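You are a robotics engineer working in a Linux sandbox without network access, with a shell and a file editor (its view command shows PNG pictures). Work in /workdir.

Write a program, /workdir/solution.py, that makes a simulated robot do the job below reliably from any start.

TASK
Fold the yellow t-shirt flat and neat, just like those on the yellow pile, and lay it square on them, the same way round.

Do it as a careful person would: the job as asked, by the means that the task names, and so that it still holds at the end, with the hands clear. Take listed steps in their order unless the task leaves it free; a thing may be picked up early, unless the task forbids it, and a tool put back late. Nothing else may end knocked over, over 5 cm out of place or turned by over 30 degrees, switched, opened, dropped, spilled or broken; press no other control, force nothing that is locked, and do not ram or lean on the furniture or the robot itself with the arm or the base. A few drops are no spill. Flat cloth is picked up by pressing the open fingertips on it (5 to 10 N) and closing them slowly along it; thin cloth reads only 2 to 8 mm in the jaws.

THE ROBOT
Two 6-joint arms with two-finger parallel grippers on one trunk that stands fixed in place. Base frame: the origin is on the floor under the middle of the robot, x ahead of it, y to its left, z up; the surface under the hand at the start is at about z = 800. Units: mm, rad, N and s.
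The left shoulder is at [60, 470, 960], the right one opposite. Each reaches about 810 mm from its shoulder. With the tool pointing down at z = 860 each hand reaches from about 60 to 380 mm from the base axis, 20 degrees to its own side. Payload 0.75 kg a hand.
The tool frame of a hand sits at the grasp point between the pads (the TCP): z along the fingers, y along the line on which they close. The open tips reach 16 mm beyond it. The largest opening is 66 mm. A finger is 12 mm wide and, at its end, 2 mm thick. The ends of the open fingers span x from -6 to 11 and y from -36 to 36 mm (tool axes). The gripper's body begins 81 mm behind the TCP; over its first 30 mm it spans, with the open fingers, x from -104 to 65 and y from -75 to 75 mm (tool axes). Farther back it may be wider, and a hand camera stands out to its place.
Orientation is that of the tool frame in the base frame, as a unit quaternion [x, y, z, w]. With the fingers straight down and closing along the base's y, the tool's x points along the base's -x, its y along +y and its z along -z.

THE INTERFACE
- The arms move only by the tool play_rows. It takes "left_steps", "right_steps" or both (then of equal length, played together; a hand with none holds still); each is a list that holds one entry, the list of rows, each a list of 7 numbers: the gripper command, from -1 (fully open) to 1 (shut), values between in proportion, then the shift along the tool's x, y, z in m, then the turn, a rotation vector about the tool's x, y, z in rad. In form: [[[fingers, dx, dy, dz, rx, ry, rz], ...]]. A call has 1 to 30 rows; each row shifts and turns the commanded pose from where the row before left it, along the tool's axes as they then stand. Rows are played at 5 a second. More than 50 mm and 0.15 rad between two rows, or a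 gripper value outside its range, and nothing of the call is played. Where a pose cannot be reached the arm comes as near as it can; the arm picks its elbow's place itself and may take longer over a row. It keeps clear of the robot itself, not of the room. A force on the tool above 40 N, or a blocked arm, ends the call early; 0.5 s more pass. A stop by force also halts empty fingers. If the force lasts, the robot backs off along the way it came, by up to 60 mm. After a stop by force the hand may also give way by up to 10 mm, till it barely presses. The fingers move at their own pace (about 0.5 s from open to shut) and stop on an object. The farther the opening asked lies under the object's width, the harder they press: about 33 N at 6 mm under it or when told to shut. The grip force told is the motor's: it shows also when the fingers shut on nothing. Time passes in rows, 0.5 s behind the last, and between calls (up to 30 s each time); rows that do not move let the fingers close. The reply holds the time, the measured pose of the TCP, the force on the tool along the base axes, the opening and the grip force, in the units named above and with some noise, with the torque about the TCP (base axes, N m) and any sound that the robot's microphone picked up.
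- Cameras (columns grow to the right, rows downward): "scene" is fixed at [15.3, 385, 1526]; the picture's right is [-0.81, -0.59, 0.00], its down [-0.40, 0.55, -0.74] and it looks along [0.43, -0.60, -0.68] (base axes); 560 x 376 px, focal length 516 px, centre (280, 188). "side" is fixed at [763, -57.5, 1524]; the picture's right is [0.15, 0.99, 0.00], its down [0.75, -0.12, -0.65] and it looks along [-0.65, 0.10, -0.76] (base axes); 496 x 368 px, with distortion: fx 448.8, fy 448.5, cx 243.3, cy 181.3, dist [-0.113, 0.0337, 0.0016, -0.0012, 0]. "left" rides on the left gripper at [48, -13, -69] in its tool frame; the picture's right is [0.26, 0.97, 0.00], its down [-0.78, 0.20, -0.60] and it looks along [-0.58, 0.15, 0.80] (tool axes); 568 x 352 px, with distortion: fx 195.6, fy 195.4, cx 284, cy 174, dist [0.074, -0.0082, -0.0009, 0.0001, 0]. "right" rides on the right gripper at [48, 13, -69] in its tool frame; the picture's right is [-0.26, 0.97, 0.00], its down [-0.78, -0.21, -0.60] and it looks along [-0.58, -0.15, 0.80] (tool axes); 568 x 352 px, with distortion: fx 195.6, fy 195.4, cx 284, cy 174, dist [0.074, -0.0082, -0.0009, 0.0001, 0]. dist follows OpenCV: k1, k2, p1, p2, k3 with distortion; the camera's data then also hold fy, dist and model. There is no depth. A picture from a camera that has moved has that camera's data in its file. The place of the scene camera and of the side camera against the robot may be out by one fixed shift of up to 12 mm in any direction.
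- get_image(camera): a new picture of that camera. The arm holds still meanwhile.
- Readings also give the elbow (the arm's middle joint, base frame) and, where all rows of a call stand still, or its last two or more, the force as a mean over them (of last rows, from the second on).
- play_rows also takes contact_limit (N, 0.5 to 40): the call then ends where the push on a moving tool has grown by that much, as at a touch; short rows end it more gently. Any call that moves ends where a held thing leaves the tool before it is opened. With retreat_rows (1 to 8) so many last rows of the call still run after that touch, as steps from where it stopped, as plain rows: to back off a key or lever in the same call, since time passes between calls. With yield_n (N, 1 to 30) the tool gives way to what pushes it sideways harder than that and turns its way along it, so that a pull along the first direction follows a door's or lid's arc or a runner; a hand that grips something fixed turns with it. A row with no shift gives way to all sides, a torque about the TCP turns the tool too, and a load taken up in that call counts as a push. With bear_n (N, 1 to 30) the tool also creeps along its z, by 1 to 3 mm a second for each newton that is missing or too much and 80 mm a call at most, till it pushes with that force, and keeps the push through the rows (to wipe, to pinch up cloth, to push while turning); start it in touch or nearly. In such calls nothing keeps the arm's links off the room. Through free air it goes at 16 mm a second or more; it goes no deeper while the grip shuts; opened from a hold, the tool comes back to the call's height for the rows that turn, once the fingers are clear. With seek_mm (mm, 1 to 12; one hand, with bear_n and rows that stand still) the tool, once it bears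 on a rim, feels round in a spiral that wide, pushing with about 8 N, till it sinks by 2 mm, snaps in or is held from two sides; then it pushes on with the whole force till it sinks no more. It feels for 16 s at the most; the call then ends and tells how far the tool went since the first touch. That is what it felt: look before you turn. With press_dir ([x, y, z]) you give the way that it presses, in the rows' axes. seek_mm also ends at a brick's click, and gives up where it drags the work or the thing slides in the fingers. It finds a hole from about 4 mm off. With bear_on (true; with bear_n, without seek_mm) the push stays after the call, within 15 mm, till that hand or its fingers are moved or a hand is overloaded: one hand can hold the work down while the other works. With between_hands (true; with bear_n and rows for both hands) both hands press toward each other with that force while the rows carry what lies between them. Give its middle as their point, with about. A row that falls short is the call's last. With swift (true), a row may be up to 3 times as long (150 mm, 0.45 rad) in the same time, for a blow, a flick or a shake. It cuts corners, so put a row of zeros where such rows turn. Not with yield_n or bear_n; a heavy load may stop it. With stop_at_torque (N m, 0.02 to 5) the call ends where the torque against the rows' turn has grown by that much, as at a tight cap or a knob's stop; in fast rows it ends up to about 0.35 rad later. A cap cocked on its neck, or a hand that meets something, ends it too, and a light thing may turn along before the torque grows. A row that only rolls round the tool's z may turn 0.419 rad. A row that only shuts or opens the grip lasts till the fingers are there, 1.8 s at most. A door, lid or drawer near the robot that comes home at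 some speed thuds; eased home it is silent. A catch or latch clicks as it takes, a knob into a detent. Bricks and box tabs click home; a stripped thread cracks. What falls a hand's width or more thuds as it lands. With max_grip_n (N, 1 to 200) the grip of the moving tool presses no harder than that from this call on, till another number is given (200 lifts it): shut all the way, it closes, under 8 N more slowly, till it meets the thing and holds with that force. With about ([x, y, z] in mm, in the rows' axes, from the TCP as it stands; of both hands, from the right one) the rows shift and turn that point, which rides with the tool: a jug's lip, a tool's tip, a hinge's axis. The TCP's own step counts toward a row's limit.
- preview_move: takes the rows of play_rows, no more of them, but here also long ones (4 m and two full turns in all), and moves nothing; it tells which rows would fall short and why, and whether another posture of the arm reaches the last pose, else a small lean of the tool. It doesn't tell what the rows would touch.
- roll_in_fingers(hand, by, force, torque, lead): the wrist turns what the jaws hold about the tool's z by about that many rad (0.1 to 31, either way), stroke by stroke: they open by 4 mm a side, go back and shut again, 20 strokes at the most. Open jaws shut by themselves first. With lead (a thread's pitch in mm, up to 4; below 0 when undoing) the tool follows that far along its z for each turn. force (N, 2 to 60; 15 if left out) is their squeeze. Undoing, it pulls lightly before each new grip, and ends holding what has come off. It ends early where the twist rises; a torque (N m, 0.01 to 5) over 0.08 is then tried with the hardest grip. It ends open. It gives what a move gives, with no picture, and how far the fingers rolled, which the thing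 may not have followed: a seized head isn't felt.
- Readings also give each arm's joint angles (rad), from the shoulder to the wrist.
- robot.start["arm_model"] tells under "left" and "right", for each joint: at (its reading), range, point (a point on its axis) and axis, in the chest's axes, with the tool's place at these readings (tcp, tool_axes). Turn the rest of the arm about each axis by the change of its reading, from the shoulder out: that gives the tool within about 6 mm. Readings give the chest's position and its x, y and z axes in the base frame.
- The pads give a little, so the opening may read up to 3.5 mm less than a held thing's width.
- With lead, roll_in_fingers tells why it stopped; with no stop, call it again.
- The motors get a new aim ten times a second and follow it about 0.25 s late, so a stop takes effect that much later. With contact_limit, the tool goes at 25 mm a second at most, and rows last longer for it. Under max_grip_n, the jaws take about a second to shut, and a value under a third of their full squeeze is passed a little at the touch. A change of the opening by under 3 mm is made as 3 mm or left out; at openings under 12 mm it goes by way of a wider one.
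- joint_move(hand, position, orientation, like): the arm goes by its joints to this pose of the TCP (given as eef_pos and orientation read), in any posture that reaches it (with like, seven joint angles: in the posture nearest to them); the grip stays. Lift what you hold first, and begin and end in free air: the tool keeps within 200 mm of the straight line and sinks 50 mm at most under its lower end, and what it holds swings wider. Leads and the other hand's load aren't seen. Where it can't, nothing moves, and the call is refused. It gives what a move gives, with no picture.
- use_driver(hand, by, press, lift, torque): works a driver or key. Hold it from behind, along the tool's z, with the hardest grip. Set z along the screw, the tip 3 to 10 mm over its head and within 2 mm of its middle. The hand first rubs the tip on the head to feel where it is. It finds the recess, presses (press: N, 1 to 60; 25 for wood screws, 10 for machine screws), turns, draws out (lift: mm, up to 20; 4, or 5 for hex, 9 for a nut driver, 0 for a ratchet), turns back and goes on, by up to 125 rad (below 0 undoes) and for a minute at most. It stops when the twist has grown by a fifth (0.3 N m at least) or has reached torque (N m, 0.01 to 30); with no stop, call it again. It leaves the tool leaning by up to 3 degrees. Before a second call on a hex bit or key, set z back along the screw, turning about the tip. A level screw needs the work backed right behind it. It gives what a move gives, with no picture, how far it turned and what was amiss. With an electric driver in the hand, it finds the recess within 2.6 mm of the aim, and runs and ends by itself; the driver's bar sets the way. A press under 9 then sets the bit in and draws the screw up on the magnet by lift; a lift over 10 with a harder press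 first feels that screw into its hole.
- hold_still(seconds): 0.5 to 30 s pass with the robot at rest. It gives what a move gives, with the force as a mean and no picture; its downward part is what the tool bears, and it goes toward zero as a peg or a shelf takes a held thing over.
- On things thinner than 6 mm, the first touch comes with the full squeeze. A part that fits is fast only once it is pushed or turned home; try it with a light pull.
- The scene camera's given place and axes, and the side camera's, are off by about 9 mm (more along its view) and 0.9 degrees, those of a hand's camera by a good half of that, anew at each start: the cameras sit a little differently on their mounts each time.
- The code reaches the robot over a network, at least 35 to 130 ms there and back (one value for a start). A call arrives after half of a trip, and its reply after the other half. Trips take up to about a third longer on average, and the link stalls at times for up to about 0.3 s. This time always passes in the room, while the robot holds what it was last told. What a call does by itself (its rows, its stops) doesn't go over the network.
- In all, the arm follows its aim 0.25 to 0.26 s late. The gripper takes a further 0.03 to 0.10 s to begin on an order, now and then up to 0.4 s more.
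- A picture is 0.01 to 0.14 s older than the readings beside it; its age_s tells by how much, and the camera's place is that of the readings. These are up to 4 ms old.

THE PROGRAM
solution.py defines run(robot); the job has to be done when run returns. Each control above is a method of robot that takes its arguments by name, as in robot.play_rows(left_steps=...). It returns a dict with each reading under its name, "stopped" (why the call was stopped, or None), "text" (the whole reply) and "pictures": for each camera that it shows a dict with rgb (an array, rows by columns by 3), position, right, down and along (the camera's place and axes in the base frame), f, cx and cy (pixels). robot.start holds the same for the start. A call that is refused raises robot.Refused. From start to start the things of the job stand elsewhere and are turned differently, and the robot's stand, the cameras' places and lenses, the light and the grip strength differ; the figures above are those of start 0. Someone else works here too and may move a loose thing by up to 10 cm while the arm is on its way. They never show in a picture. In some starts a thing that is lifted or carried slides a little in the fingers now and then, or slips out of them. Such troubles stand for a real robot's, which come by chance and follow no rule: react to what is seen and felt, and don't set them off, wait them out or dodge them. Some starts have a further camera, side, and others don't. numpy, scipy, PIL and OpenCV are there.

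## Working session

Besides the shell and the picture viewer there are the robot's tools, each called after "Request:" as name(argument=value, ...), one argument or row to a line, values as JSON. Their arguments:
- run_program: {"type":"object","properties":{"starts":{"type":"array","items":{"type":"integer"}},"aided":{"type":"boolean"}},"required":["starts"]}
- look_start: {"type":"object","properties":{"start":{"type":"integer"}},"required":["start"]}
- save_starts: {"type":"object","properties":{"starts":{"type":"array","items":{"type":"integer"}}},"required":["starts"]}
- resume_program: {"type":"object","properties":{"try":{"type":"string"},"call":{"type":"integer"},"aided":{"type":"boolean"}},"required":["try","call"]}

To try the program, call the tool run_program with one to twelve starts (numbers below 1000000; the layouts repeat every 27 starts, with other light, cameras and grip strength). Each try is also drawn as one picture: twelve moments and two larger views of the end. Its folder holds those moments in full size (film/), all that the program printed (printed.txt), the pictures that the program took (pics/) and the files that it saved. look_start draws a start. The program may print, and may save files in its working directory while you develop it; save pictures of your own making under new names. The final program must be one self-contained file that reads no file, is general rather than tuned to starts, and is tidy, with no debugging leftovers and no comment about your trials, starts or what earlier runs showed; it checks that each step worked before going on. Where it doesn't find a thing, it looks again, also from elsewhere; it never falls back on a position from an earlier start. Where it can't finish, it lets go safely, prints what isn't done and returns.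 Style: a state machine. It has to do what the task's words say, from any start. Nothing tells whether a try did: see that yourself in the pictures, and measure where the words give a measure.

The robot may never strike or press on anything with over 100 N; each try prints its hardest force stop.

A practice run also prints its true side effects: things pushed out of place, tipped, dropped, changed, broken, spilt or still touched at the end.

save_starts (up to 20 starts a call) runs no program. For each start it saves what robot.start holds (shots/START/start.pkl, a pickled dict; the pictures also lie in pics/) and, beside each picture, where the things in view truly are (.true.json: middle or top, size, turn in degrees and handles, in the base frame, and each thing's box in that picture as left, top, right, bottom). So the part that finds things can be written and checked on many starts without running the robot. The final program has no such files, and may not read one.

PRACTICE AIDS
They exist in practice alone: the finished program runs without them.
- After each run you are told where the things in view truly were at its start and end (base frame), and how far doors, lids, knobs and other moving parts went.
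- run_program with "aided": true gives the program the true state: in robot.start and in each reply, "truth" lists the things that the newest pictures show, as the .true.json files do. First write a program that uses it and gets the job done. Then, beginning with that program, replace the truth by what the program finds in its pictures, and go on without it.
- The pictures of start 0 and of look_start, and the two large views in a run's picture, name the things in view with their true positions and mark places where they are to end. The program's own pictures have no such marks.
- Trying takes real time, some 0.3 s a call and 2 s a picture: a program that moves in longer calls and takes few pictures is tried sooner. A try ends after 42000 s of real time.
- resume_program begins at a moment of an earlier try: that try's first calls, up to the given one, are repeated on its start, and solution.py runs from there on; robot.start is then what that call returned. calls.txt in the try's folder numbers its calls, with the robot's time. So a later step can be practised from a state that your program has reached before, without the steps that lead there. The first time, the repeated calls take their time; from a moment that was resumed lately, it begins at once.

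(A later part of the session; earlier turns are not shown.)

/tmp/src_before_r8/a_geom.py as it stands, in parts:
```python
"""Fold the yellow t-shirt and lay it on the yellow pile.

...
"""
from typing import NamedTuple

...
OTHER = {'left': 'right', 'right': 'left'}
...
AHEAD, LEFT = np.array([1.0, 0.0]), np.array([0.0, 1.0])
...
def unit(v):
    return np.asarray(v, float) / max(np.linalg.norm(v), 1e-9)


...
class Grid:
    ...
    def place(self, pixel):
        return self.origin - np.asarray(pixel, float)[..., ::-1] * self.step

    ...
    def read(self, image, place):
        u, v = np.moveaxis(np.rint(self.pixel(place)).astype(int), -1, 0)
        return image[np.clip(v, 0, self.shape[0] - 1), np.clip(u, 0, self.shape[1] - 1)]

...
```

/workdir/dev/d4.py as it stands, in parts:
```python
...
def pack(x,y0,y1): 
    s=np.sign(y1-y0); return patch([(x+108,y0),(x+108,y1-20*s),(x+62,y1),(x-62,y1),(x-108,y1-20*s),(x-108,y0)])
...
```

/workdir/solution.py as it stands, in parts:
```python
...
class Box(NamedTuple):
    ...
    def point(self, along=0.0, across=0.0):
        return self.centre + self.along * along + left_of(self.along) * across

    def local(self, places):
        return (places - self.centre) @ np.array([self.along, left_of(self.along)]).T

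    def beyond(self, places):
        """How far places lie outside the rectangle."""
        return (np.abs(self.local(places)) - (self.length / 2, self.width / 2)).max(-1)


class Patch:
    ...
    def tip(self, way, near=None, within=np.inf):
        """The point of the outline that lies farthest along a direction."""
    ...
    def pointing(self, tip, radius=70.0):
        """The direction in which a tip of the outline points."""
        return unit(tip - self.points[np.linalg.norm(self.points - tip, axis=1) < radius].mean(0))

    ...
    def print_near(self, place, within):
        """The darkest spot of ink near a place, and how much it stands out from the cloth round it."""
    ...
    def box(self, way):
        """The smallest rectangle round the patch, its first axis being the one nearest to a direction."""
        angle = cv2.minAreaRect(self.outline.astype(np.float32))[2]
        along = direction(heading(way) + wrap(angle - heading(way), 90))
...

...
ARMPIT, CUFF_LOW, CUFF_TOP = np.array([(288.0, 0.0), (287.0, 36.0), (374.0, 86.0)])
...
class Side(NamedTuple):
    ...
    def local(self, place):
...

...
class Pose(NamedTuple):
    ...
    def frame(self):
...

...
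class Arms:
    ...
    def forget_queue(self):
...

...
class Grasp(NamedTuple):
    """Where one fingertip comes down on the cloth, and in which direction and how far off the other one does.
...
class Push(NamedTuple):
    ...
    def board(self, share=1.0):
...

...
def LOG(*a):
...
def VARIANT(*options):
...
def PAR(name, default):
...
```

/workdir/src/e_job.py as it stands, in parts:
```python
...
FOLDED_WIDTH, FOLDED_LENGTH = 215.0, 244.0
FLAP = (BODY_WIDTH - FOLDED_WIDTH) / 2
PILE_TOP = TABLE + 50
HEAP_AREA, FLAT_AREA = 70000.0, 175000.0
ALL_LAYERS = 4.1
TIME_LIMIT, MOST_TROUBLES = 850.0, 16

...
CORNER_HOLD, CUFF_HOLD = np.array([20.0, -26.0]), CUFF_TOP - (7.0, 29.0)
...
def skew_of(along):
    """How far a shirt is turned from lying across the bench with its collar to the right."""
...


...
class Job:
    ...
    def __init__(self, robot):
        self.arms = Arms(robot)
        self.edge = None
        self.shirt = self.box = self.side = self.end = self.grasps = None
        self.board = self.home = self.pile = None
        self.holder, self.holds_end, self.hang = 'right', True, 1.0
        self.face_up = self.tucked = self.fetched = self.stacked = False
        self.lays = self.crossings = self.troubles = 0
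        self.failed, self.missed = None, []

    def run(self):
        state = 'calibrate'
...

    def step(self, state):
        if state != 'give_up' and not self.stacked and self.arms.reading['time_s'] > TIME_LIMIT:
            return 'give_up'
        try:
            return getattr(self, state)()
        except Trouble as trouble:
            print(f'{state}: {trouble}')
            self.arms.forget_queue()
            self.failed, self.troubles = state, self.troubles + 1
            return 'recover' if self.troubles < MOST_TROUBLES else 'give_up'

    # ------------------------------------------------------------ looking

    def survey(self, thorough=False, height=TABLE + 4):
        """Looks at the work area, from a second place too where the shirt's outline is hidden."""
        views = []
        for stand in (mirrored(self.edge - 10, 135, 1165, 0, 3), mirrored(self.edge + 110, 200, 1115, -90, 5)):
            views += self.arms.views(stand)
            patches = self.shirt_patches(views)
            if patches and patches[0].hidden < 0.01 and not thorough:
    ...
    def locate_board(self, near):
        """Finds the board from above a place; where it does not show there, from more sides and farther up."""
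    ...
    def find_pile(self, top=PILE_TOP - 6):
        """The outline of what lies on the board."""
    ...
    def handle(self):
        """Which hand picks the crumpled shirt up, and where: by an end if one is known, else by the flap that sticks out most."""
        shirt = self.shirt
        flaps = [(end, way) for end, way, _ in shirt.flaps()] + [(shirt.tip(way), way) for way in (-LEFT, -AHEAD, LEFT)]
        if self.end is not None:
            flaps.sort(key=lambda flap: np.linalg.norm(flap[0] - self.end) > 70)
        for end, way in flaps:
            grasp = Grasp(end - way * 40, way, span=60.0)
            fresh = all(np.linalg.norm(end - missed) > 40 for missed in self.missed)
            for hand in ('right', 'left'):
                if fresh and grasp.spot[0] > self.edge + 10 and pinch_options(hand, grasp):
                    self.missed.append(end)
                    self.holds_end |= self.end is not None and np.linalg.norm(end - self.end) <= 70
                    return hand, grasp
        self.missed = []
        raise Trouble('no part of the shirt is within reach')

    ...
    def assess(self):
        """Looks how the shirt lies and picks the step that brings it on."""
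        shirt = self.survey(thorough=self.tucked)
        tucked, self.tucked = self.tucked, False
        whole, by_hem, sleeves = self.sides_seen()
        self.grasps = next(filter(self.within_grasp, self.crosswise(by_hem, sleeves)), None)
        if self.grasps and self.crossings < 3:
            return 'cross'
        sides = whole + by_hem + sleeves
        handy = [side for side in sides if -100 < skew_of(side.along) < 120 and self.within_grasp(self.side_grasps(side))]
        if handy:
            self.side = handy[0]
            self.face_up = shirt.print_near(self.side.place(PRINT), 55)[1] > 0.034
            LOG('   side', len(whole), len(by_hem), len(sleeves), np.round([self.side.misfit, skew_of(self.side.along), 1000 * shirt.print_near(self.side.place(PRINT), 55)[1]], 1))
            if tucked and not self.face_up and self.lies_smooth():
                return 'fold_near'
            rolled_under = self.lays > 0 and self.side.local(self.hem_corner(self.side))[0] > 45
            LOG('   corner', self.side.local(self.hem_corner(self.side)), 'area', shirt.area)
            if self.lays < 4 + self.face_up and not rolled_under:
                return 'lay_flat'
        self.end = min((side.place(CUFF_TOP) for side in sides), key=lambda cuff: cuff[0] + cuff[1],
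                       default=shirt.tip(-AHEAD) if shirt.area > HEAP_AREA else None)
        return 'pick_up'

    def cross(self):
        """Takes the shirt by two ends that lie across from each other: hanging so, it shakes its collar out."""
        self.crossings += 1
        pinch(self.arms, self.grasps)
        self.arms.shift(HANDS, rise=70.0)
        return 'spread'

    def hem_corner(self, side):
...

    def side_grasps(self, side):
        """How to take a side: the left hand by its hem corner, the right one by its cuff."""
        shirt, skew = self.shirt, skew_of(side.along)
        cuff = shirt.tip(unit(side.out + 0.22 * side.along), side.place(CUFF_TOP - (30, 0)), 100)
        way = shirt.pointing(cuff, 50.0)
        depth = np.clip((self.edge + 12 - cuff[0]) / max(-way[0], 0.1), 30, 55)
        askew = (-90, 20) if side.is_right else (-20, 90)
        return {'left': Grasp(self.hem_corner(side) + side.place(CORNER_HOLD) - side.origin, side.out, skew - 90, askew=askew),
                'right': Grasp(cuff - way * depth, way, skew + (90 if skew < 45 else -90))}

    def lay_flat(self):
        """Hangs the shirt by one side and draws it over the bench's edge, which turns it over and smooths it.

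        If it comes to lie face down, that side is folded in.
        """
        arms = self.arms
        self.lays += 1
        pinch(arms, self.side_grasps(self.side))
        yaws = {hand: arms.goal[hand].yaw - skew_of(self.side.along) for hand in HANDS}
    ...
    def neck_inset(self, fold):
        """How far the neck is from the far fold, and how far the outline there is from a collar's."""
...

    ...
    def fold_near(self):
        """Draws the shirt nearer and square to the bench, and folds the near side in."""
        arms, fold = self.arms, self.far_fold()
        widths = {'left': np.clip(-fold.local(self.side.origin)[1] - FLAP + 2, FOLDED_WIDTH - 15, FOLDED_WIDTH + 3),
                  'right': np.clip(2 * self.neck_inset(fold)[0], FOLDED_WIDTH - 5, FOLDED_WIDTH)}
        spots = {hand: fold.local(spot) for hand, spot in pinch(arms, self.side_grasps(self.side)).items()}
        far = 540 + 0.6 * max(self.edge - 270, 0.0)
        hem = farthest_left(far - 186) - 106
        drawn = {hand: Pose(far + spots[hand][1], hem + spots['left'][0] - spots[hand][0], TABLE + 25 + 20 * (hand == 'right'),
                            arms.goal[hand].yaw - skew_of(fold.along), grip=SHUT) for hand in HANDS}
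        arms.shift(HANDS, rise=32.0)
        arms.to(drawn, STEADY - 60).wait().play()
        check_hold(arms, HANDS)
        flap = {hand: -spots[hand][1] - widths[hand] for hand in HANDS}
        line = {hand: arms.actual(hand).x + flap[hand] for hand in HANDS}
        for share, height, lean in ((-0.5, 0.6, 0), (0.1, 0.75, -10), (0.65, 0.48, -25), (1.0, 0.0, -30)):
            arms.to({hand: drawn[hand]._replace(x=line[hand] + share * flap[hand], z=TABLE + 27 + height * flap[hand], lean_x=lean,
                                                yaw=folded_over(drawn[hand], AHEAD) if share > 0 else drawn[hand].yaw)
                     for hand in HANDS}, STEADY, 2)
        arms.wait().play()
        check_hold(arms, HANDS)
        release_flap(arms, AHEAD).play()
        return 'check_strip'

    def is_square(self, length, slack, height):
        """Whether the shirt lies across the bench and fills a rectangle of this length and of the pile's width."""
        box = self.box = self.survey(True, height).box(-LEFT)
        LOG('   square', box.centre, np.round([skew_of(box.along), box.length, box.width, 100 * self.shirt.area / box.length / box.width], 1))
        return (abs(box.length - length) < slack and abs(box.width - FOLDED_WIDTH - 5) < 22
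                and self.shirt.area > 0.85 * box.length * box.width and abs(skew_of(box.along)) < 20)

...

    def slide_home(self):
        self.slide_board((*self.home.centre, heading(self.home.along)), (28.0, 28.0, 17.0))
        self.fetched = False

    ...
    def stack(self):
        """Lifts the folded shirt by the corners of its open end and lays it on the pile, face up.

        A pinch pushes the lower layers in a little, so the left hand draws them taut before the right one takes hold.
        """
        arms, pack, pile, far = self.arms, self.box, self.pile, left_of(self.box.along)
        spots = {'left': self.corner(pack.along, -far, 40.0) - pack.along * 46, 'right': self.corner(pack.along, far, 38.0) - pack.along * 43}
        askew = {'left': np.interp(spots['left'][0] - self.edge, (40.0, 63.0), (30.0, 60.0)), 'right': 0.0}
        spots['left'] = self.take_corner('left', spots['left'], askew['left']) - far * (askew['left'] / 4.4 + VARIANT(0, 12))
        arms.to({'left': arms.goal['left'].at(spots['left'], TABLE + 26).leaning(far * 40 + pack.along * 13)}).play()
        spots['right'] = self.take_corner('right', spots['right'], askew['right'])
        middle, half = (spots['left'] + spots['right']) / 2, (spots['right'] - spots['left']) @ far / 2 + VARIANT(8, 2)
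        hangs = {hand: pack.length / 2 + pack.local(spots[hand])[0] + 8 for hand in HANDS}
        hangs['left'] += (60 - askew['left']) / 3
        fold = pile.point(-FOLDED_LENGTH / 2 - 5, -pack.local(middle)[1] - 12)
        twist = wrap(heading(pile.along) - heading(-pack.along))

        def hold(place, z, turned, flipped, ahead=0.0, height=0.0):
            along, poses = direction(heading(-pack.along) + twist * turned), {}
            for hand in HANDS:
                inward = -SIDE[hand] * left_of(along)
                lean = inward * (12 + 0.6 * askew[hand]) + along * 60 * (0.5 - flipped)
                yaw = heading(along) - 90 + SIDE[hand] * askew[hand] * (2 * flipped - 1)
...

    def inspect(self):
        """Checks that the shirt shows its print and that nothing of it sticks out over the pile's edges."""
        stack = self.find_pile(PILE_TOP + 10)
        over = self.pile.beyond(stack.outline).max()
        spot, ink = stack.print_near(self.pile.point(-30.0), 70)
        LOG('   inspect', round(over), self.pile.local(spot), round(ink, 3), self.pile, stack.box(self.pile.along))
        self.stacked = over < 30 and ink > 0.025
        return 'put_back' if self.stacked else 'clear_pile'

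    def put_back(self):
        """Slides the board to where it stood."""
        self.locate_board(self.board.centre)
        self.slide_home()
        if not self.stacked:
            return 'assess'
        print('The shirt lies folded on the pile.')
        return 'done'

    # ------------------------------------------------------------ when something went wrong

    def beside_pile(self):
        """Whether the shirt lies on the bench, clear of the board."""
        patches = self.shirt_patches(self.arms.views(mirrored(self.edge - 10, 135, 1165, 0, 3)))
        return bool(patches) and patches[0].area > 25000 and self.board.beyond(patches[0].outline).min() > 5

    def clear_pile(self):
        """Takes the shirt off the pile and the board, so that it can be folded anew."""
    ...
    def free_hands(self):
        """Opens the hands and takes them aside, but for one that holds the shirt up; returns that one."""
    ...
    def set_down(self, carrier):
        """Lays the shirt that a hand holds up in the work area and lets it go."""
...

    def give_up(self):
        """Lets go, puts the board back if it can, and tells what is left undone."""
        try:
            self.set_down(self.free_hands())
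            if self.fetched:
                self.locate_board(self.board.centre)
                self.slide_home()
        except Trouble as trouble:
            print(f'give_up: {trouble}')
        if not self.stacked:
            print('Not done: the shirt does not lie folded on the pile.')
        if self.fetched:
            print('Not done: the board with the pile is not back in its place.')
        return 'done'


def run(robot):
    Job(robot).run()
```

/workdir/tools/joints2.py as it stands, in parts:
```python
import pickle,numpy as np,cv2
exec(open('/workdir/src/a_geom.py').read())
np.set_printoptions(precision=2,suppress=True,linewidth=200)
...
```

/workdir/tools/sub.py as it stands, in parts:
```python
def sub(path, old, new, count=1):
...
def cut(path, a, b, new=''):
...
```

View /workdir/view/a.png

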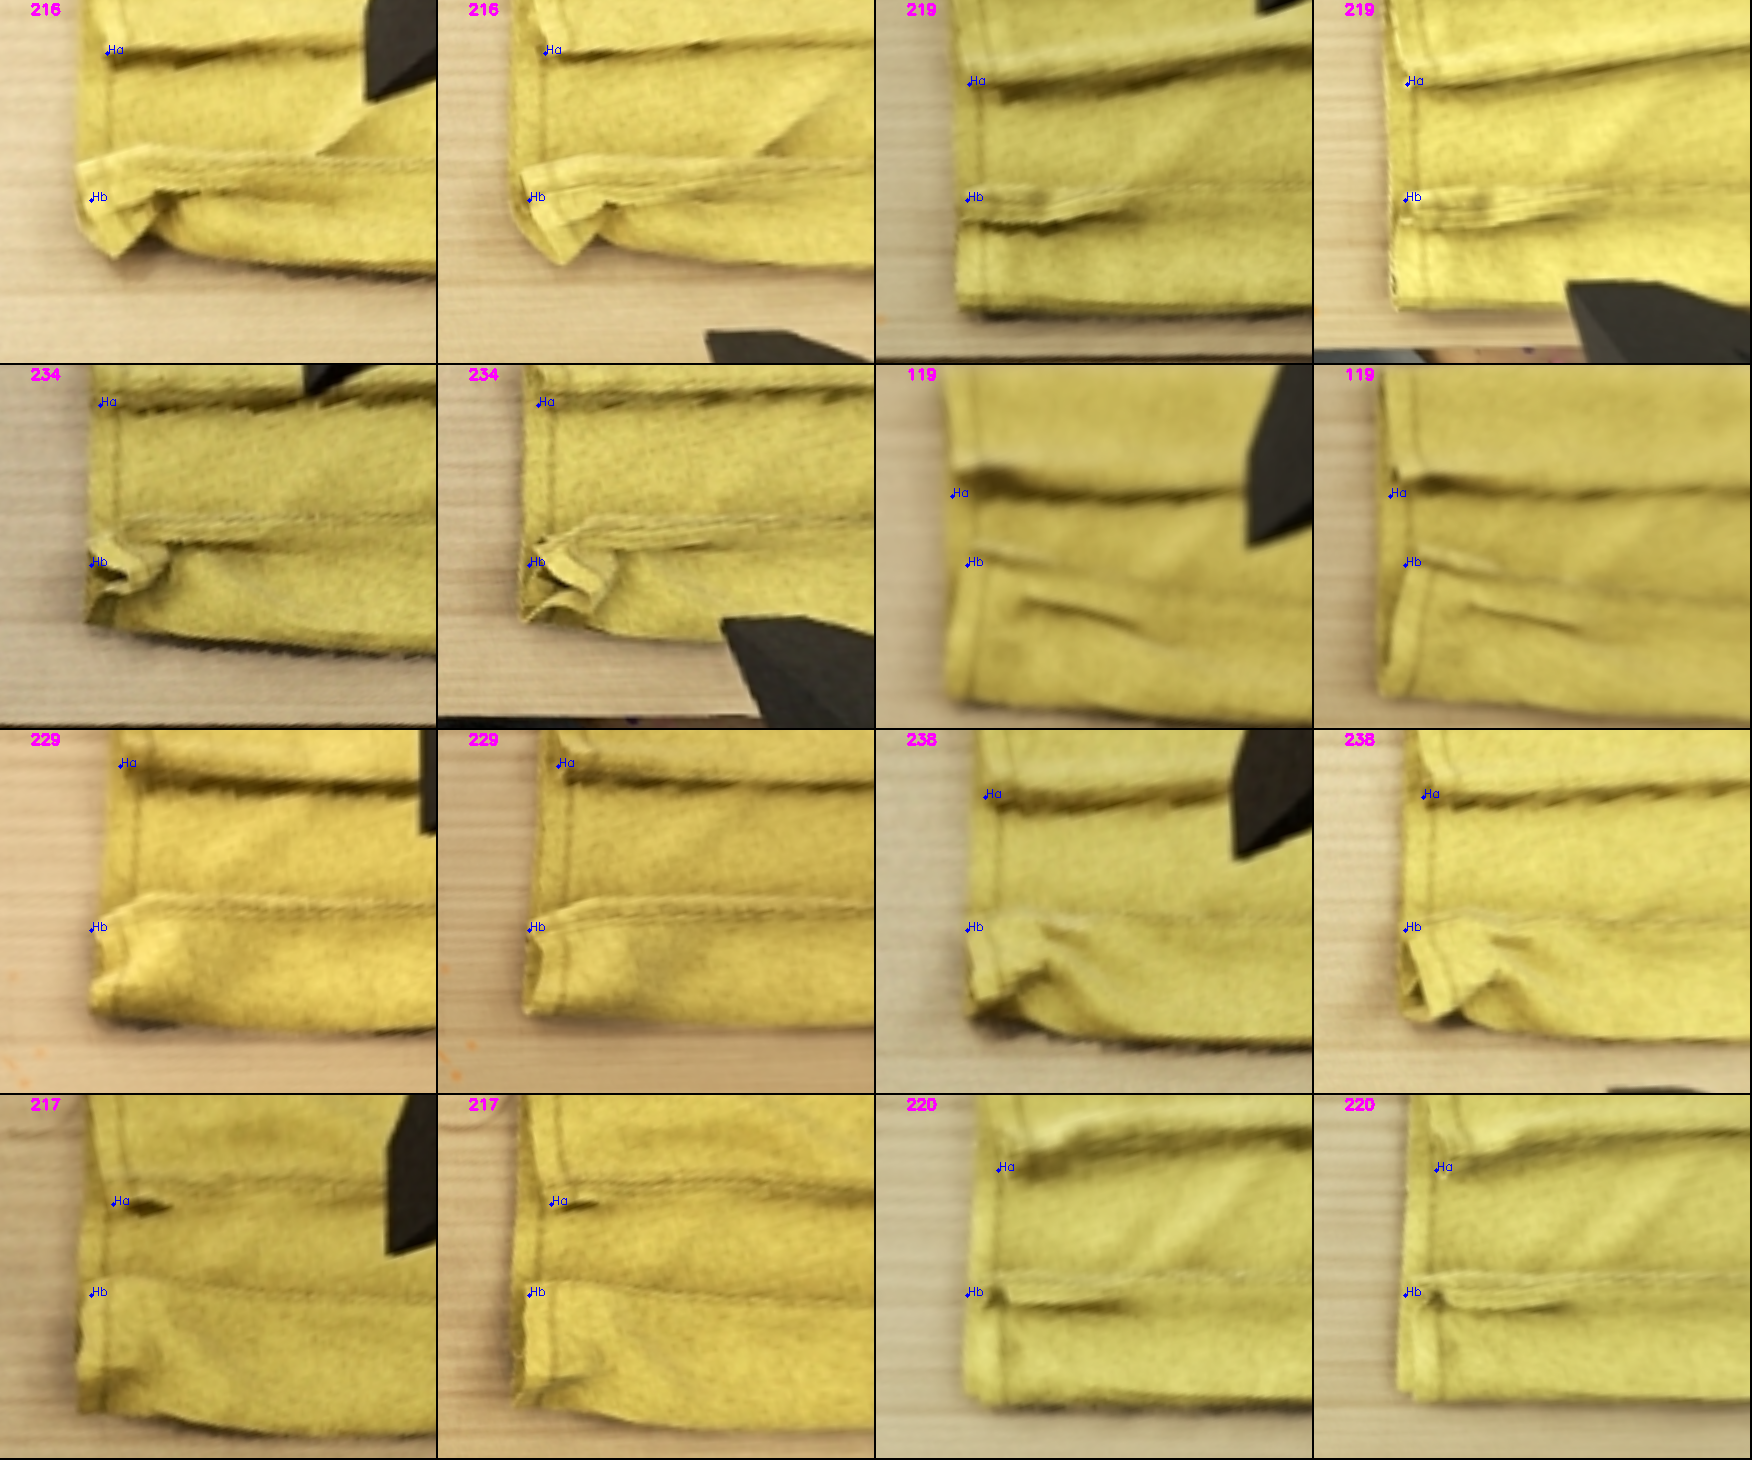

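```bash
cd /workdir; export OMP_NUM_THREADS=1; cp src/e_job.py /tmp/e_job_040.py; cat > /tmp/x.py <<'E'
exec(open('/workdir/tools/sub.py').read())
P='src/e_job.py'
sub(P,"- far * (askew['left'] / 4.4 + VARIANT(0, 12))","- far * askew['left'] / 4.4")
sub(P,"VARIANT(8, 2)","8")
sub(P,"-FOLDED_LENGTH / 2 - 5, -pack.local(middle)[1] - 12)","-FOLDED_LENGTH / 2 - 2, -pack.local(middle)[1] - 11)")
sub(P,"- FLAP + 2, FOLDED_WIDTH - 15, FOLDED_WIDTH + 3)","- FLAP, FOLDED_WIDTH - 21, FOLDED_WIDTH - 1)")
sub(P,"np.clip(2 * self.neck_inset(fold)[0], FOLDED_WIDTH - 5, FOLDED_WIDTH)","np.clip(2 * self.neck_inset(fold)[0], FOLDED_WIDTH - 9, FOLDED_WIDTH - 4)")
sub(P,"abs(box.width - FOLDED_WIDTH - 5) < 22","abs(box.width - FOLDED_WIDTH - 1) < 22")
cut(P,"    def side_grasps(self, side):","    def lay_flat(self):",'''    def side_grasps(self, side):
        """How to take a side: the left hand by its hem corner, the right one by its cuff.

        Where the side runs away from the robot, the hem lies folded on that corner; a shallow hold lets it fall open.
        """
        shirt, skew = self.shirt, skew_of(side.along)
        corner = self.hem_corner(side) + side.place(CORNER_HOLD + (0.0, 8.0 * (skew < -28))) - side.origin
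        cuff = shirt.tip(unit(side.out + 0.22 * side.along), side.place(CUFF_TOP - (30, 0)), 100)
        way = shirt.pointing(cuff, 50.0)
        depth = np.clip((self.edge + 12 - cuff[0]) / max(-way[0], 0.1), 30, 55)
        return {'left': Grasp(corner, side.out, skew - 90, askew=(-90, 20) if side.is_right else (-20, 90)),
                'right': Grasp(cuff - way * depth, way, skew + (90 if skew < 45 else -90))}

''')
cut(P,"        self.end = min((side.place(CUFF_TOP)","    def cross(self):",'''        return self.start_over([side.place(CUFF_TOP) for side in sides])

    def start_over(self, cuffs):
        """Picks the end to hang the shirt by: a cuff for the right hand, else the nearest tip, mostly a hem corner, for the left."""
        if cuffs:
            self.holder, self.end = 'right', min(cuffs, key=sum)
        elif self.shirt.area > HEAP_AREA:
            self.holder, self.end = 'left', self.shirt.tip(-AHEAD)
        else:
            self.holder, self.end = 'right', None
        return 'pick_up'

''')
sub(P,"for hand in ('right', 'left'):\n                if fresh","for hand in (self.holder, OTHER[self.holder]):\n                if fresh")
sub(P,"TIME_LIMIT, MOST_TROUBLES = 850.0, 16","TIME_LIMIT, REFOLDING_TIME, MOST_TROUBLES = 900.0, 290.0, 16")
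sub(P,"self.face_up = self.tucked = self.fetched = self.stacked = False","self.face_up = self.tucked = self.fetched = self.stacked = self.neat = False")
cut(P,"    def step(self, state):","    # ------------------------------------------------------------ looking",'''    def step(self, state):
        """Runs one state. An outline that is too odd to measure counts as a trouble too."""
        now = self.arms.reading['time_s']
        if state != 'give_up' and not self.stacked and now > TIME_LIMIT:
            return 'give_up'
        print(f'{now:.0f} s: {state}')
        try:
            return getattr(self, state)()
        except (Trouble, IndexError, ValueError, cv2.error) as trouble:
            print(f'   {trouble}')
            self.arms.forget_queue()
            self.failed, self.troubles = state, self.troubles + 1
            if state == 'give_up':
                return 'report'
            return 'recover' if self.troubles < MOST_TROUBLES else 'give_up'

''')
sub(P,"if state != 'give_up' and not self.stacked and now > TIME_LIMIT:","if state not in ('give_up', 'report') and not self.stacked and now > TIME_LIMIT:")
cut(P,"    def inspect(self):","    # ------------------------------------------------------------ when something",'''    def inspect(self):
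        """Checks that the shirt shows its print and keeps to the pile's edges; if not, it is folded anew while there is time."""
        stack = self.find_pile(PILE_TOP + 10)
        over = self.pile.beyond(stack.outline).max()
        print(f'   the shirt reaches {over:.0f} mm over the edges of the pile')
        LOG('   inspect', round(over), stack.print_near(self.pile.point(-30.0), 70), self.pile, stack.box(self.pile.along))
        self.neat = over < 27 and stack.print_near(self.pile.point(-30.0), 70)[1] > 0.025
        self.stacked = self.neat or self.arms.reading['time_s'] > TIME_LIMIT - REFOLDING_TIME
        return 'put_back' if self.stacked else 'clear_pile'

    def put_back(self):
        """Slides the board to where it stood."""
        self.slide_home()
        return 'report' if self.stacked else 'assess'

    def report(self):
        """Tells what is done and what is not."""
        if self.neat:
            print('The shirt lies folded on the pile.')
        else:
            print('Not done: the shirt does not lie neatly folded on the pile.')
        if self.fetched:
            print('Not done: the board with the pile is not back in its place.')
        return 'done'

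''')
sub(P,"""    def slide_home(self):
""","""    def slide_home(self):
        self.locate_board(self.board.centre)
""")
cut(P,"    def give_up(self):","def run(robot):",'''    def give_up(self):
        """Lets go and puts the board back."""
        self.set_down(self.free_hands())
        if self.fetched:
            self.slide_home()
        return 'report'


''')
cut('src/a_geom.py','"""Fold the yellow','from typing','''"""Folds the yellow t-shirt and lays it on the yellow pile.

The shirt is hung up by its ends until it lies spread out, then laid face down with one side folded in. The other side
and the hem are folded over. The board with the pile is slid to where both hands reach it, the shirt is laid on top,
and the board is slid back. After each step the cameras tell which one comes next.

Lengths are in mm, angles in degrees unless a name says otherwise; all places are in the base frame.
"""
''')
E
python3 /tmp/x.py; cat > tools/final.sh <<'E'
#!/bin/bash
cd /workdir; cat src/[a-y]_*.py | grep -v '^ *LOG(' > solution.py; python3 -m py_compile solution.py && grep -c -E 'LOG|VARIANT|PAR\(|open\(|pickle' solution.py; wc solution.py
E
chmod +x tools/final.sh; cat dev/d3.py; cat tools/dry.py; grep -n "print_near" src/*.py
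```

```text
half=np.array([(0,0),(288,0),(287,36),(374,86),(432,0),(461,-78),(469,-100),(485,-118),(474,-137),(468,-174)],float)
def shirt(o,ang,cut=None):
    full=np.vstack([half,(half*[1,-1]-[0,348])[::-1]])
    if cut: full[:,1]=np.maximum(full[:,1],-cut)
    a=g['direction'](ang); return patch(np.array(o)+full@np.array([a,-g['left_of'](a)]))
def step(J,name):
    g['DEV']['state']=name; t=J.arms.reading['time_s']; g['LOG']('==',name); n='?'
    try: n=getattr(J,name)()
    except g['Trouble'] as e: print('   TROUBLE',name,e); J.arms.forget_queue()
    return f"{name} {J.arms.reading['time_s']-t:.0f} >{n}"
for E,th in ((270,15),(320,-15),(370,0)):
    J=job(E); o=[]; print(E); J.look_under_hem=lambda x,y:patch([(x-110,y),(x+110,y),(x+110,y+90),(x-110,y+90)])
    J.board=g['Box'](np.array([500.,-570]),g['direction'](th),310.,270.)
    J.shirt=patch([(E+100,50),(E+300,50),(E+300,-150),(E+230,-150),(E+230,-250),(E+160,-250),(E+160,-150),(E+100,-150)]); o.append(step(J,'pick_up')); o.append(step(J,'trail'))
    J.shirt=patch([(E+100,-100),(E+150,90),(E+200,-100)]); o.append(step(J,'take_tail')); o.append(step(J,'spread'))
    X=E+355-.3*(E-270)
    for hx in (X-340,X-250):
        J.shirt=patch([(hx+10,194),(hx-10,-154),(X-70,-174),(X-50,-260),(X+20,-290),(X+25,290),(X-50,260),(X-70,174)]); o.append(step(J,'assess'))
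    o.append(step(J,'cross')); o.append(step(J,'spread'))
    F=min(E+376,712)
    J.shirt=shirt((F-282,188),-90,282); o.append(step(J,'assess')); J.face_up=True; o.append(step(J,'lay_flat'))
    o.append(step(J,'assess')); o.append(step(J,'fold_near'))
    f=max(E+235,540); y=g['farthest_left'](f-186)-76; J.shirt=patch([(f,y),(f,y-475),(f-222,y-475),(f-198,y)]); o.append(step(J,'check_strip')); o.append(step(J,'fold_half'))
    Y=-470+np.sqrt(765**2-(f-198+22-60)**2)-3
    J.shirt=patch([(f,Y),(f,Y-235),(f-50,Y-255),(f-170,Y-255),(f-222,Y-235),(f-212,Y)]); o.append(step(J,'check_pack'))
    def fb(top=0):
        J.arms.to({'left':g['placed']('left',E+20,440,1100)},480); J.circle('right',J.board.centre,1150.)
        b=J.board; return patch([b.point(u*122,v*107) for u,v in ((1,1),(1,-1),(-1,-1),(-1,1))])
    J.find_pile=fb; J.locate_board=lambda near:J.circle('right',near,1150.,1)
    if '_pb' not in g: g['_pb']=g['push_board']
    def pb(arms,push,edge):
        g['_pb'](arms,push,edge); e=push.board(); J.board=g['Box'](e[:2],g['direction'](e[2]),310.,270.); print('   board',np.round(e))
    g['push_board']=pb
    for n in ('fetch_pile','stack','inspect'): o.append(step(J,n))
    J.beside_pile=lambda: False
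    for n in ('clear_pile','put_back'): o.append(step(J,n))
    print(o,J.arms.reading['time_s'])
"""dry-run against a kinematic stub that serves stored pictures warped to the asked pose (flat world)"""
import sys, pickle, json, os, numpy as np
src=open('/workdir/solution.py').read()
g={}; exec(src,g); Rot=g['Rotation']
class Stub:
    class Refused(Exception): pass
    def __init__(s):
        s.start=pickle.load(open('/workdir/shots/0/start.pkl','rb')); s.cur=dict(s.start); s.cur['text']=''; s.cur['stopped']=None
    def play_rows(s,**k):
        B={}
        for h in ('left','right'):
            q0=None
            p=np.array(s.cur[h+'_eef_pos'],float); R=Rot.from_quat(s.cur[h+'_orientation']).as_matrix(); rows=k[h+'_steps'][0]; n=len(rows); assert n<=30
            f=3 if k.get('swift') else 1
            for r in rows:
                assert np.linalg.norm(r[1:4])<=0.05*f and np.linalg.norm(r[4:])<=0.15*f and abs(r[0])<=1,r
                p=p+R@np.array(r[1:4])*1000; R=R@Rot.from_rotvec(r[4:]).as_matrix()
                q=g['joint_angles'](h,p,R); m=g['joint_margin'](h,p,R)
                if m<0.02: print('   !! margin',h,p.round(),round(m,2),g['DEV']['state'])
                elif q0 is not None and np.abs(q-q0).max()>0.7: print('   !! jump',h,p.round(),(q-q0).round(1),g['DEV']['state'])
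                q0=q
                sp=[((0,50,-96),33),((0,-50,-96),33),((-85,0,-110),32),((48,0,-69),25),((0,0,-150),40),((0,0,-200),45),((0,0,-30),30)]
                b=[(p+R@np.array(c),rr) for c,rr in sp]; pts=g['joint_lines'](h,p,R)[1]; b+=[(pts[3]+(pts[2]-pts[3])*t,32) for t in (.2,.4,.6,.8)]
                B.setdefault(h,[]).append(b)
                low=min((p+R@np.array(c))[2] for c in ((-104,30,-81),(-104,-30,-81),(65,25,-60),(65,-25,-60),(30,75,-81),(-30,75,-81),(30,-75,-81),(-30,-75,-81)))
                if low<787: print('   !! low body',h,p.round(),round(low),g['DEV']['state'])
            s.cur[h+'_eef_pos']=p; s.cur[h+'_orientation']=Rot.from_matrix(R).as_quat(); s.cur[h+'_opening']=max(4.5,33*(1-rows[-1][0]))
            s.cur[h+'_wrist_force']=[0,-7*g['SIDE'][h],7]
        gap=[min(np.linalg.norm(a-b)-ra-rb for a,ra in L for b,rb in Rr) for L,Rr in zip(B['left'],B['right'])]
        if min(gap)<32: print('   !! close',round(min(gap)),'row',int(np.argmin(gap)),'of',len(gap),g['DEV']['state'])
        s.cur['time_s']=round(s.cur['time_s']+n*.2+.6,1); return dict(s.cur)
    def get_image(s,camera): return dict(s.cur)
os.makedirs('/tmp/dry',exist_ok=True); os.chdir('/tmp/dry'); os.system('rm -f /tmp/dry/*')
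def patch(poly):
    G=g['Grid'](200,950,-800,460,2.); S=g['Sight']([],G); S.seen[:]=True; S.yellow=G.fill(np.array(poly,float)); return S.patches()[0]
_S=g['Sight']; g['Sight']=lambda v,G,h=0: _S([],G)
def job(E):
    J=g['Job'](Stub()); J.edge=E; J.twist=45; J.lays=0; J.peak=150.; J.survey=lambda thorough=False,height=0: ([J.arms.to(s,480).wait().play() for s in [g['mirrored'](E-10,135,1165,0,3)]+[g['mirrored'](E+110,200,1115,-90,5)]*thorough],J.shirt)[1]
    J.shirt_patches=lambda v,h=0:[J.shirt]; J.arms.view=lambda h: None; J.arms.actual=lambda h: J.arms.reached[h]
    return J
exec(open(sys.argv[1] if os.path.isabs(sys.argv[1]) else '/workdir/'+sys.argv[1]).read())
src/c_sight.py:118:    def print_near(self, place, within):
src/e_job.py:283:            self.face_up = shirt.print_near(self.side.place(PRINT), 55)[1] > 0.034
src/e_job.py:284:            LOG('   side', len(whole), len(by_hem), len(sleeves), np.round([self.side.misfit, skew_of(self.side.along), 1000 * shirt.print_near(self.side.place(PRINT), 55)[1]], 1))
src/e_job.py:558:        LOG('   inspect', round(over), stack.print_near(self.pile.point(-30.0), 70), self.pile, stack.box(self.pile.along))
src/e_job.py:559:        self.neat = over < 27 and stack.print_near(self.pile.point(-30.0), 70)[1] > 0.025
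```

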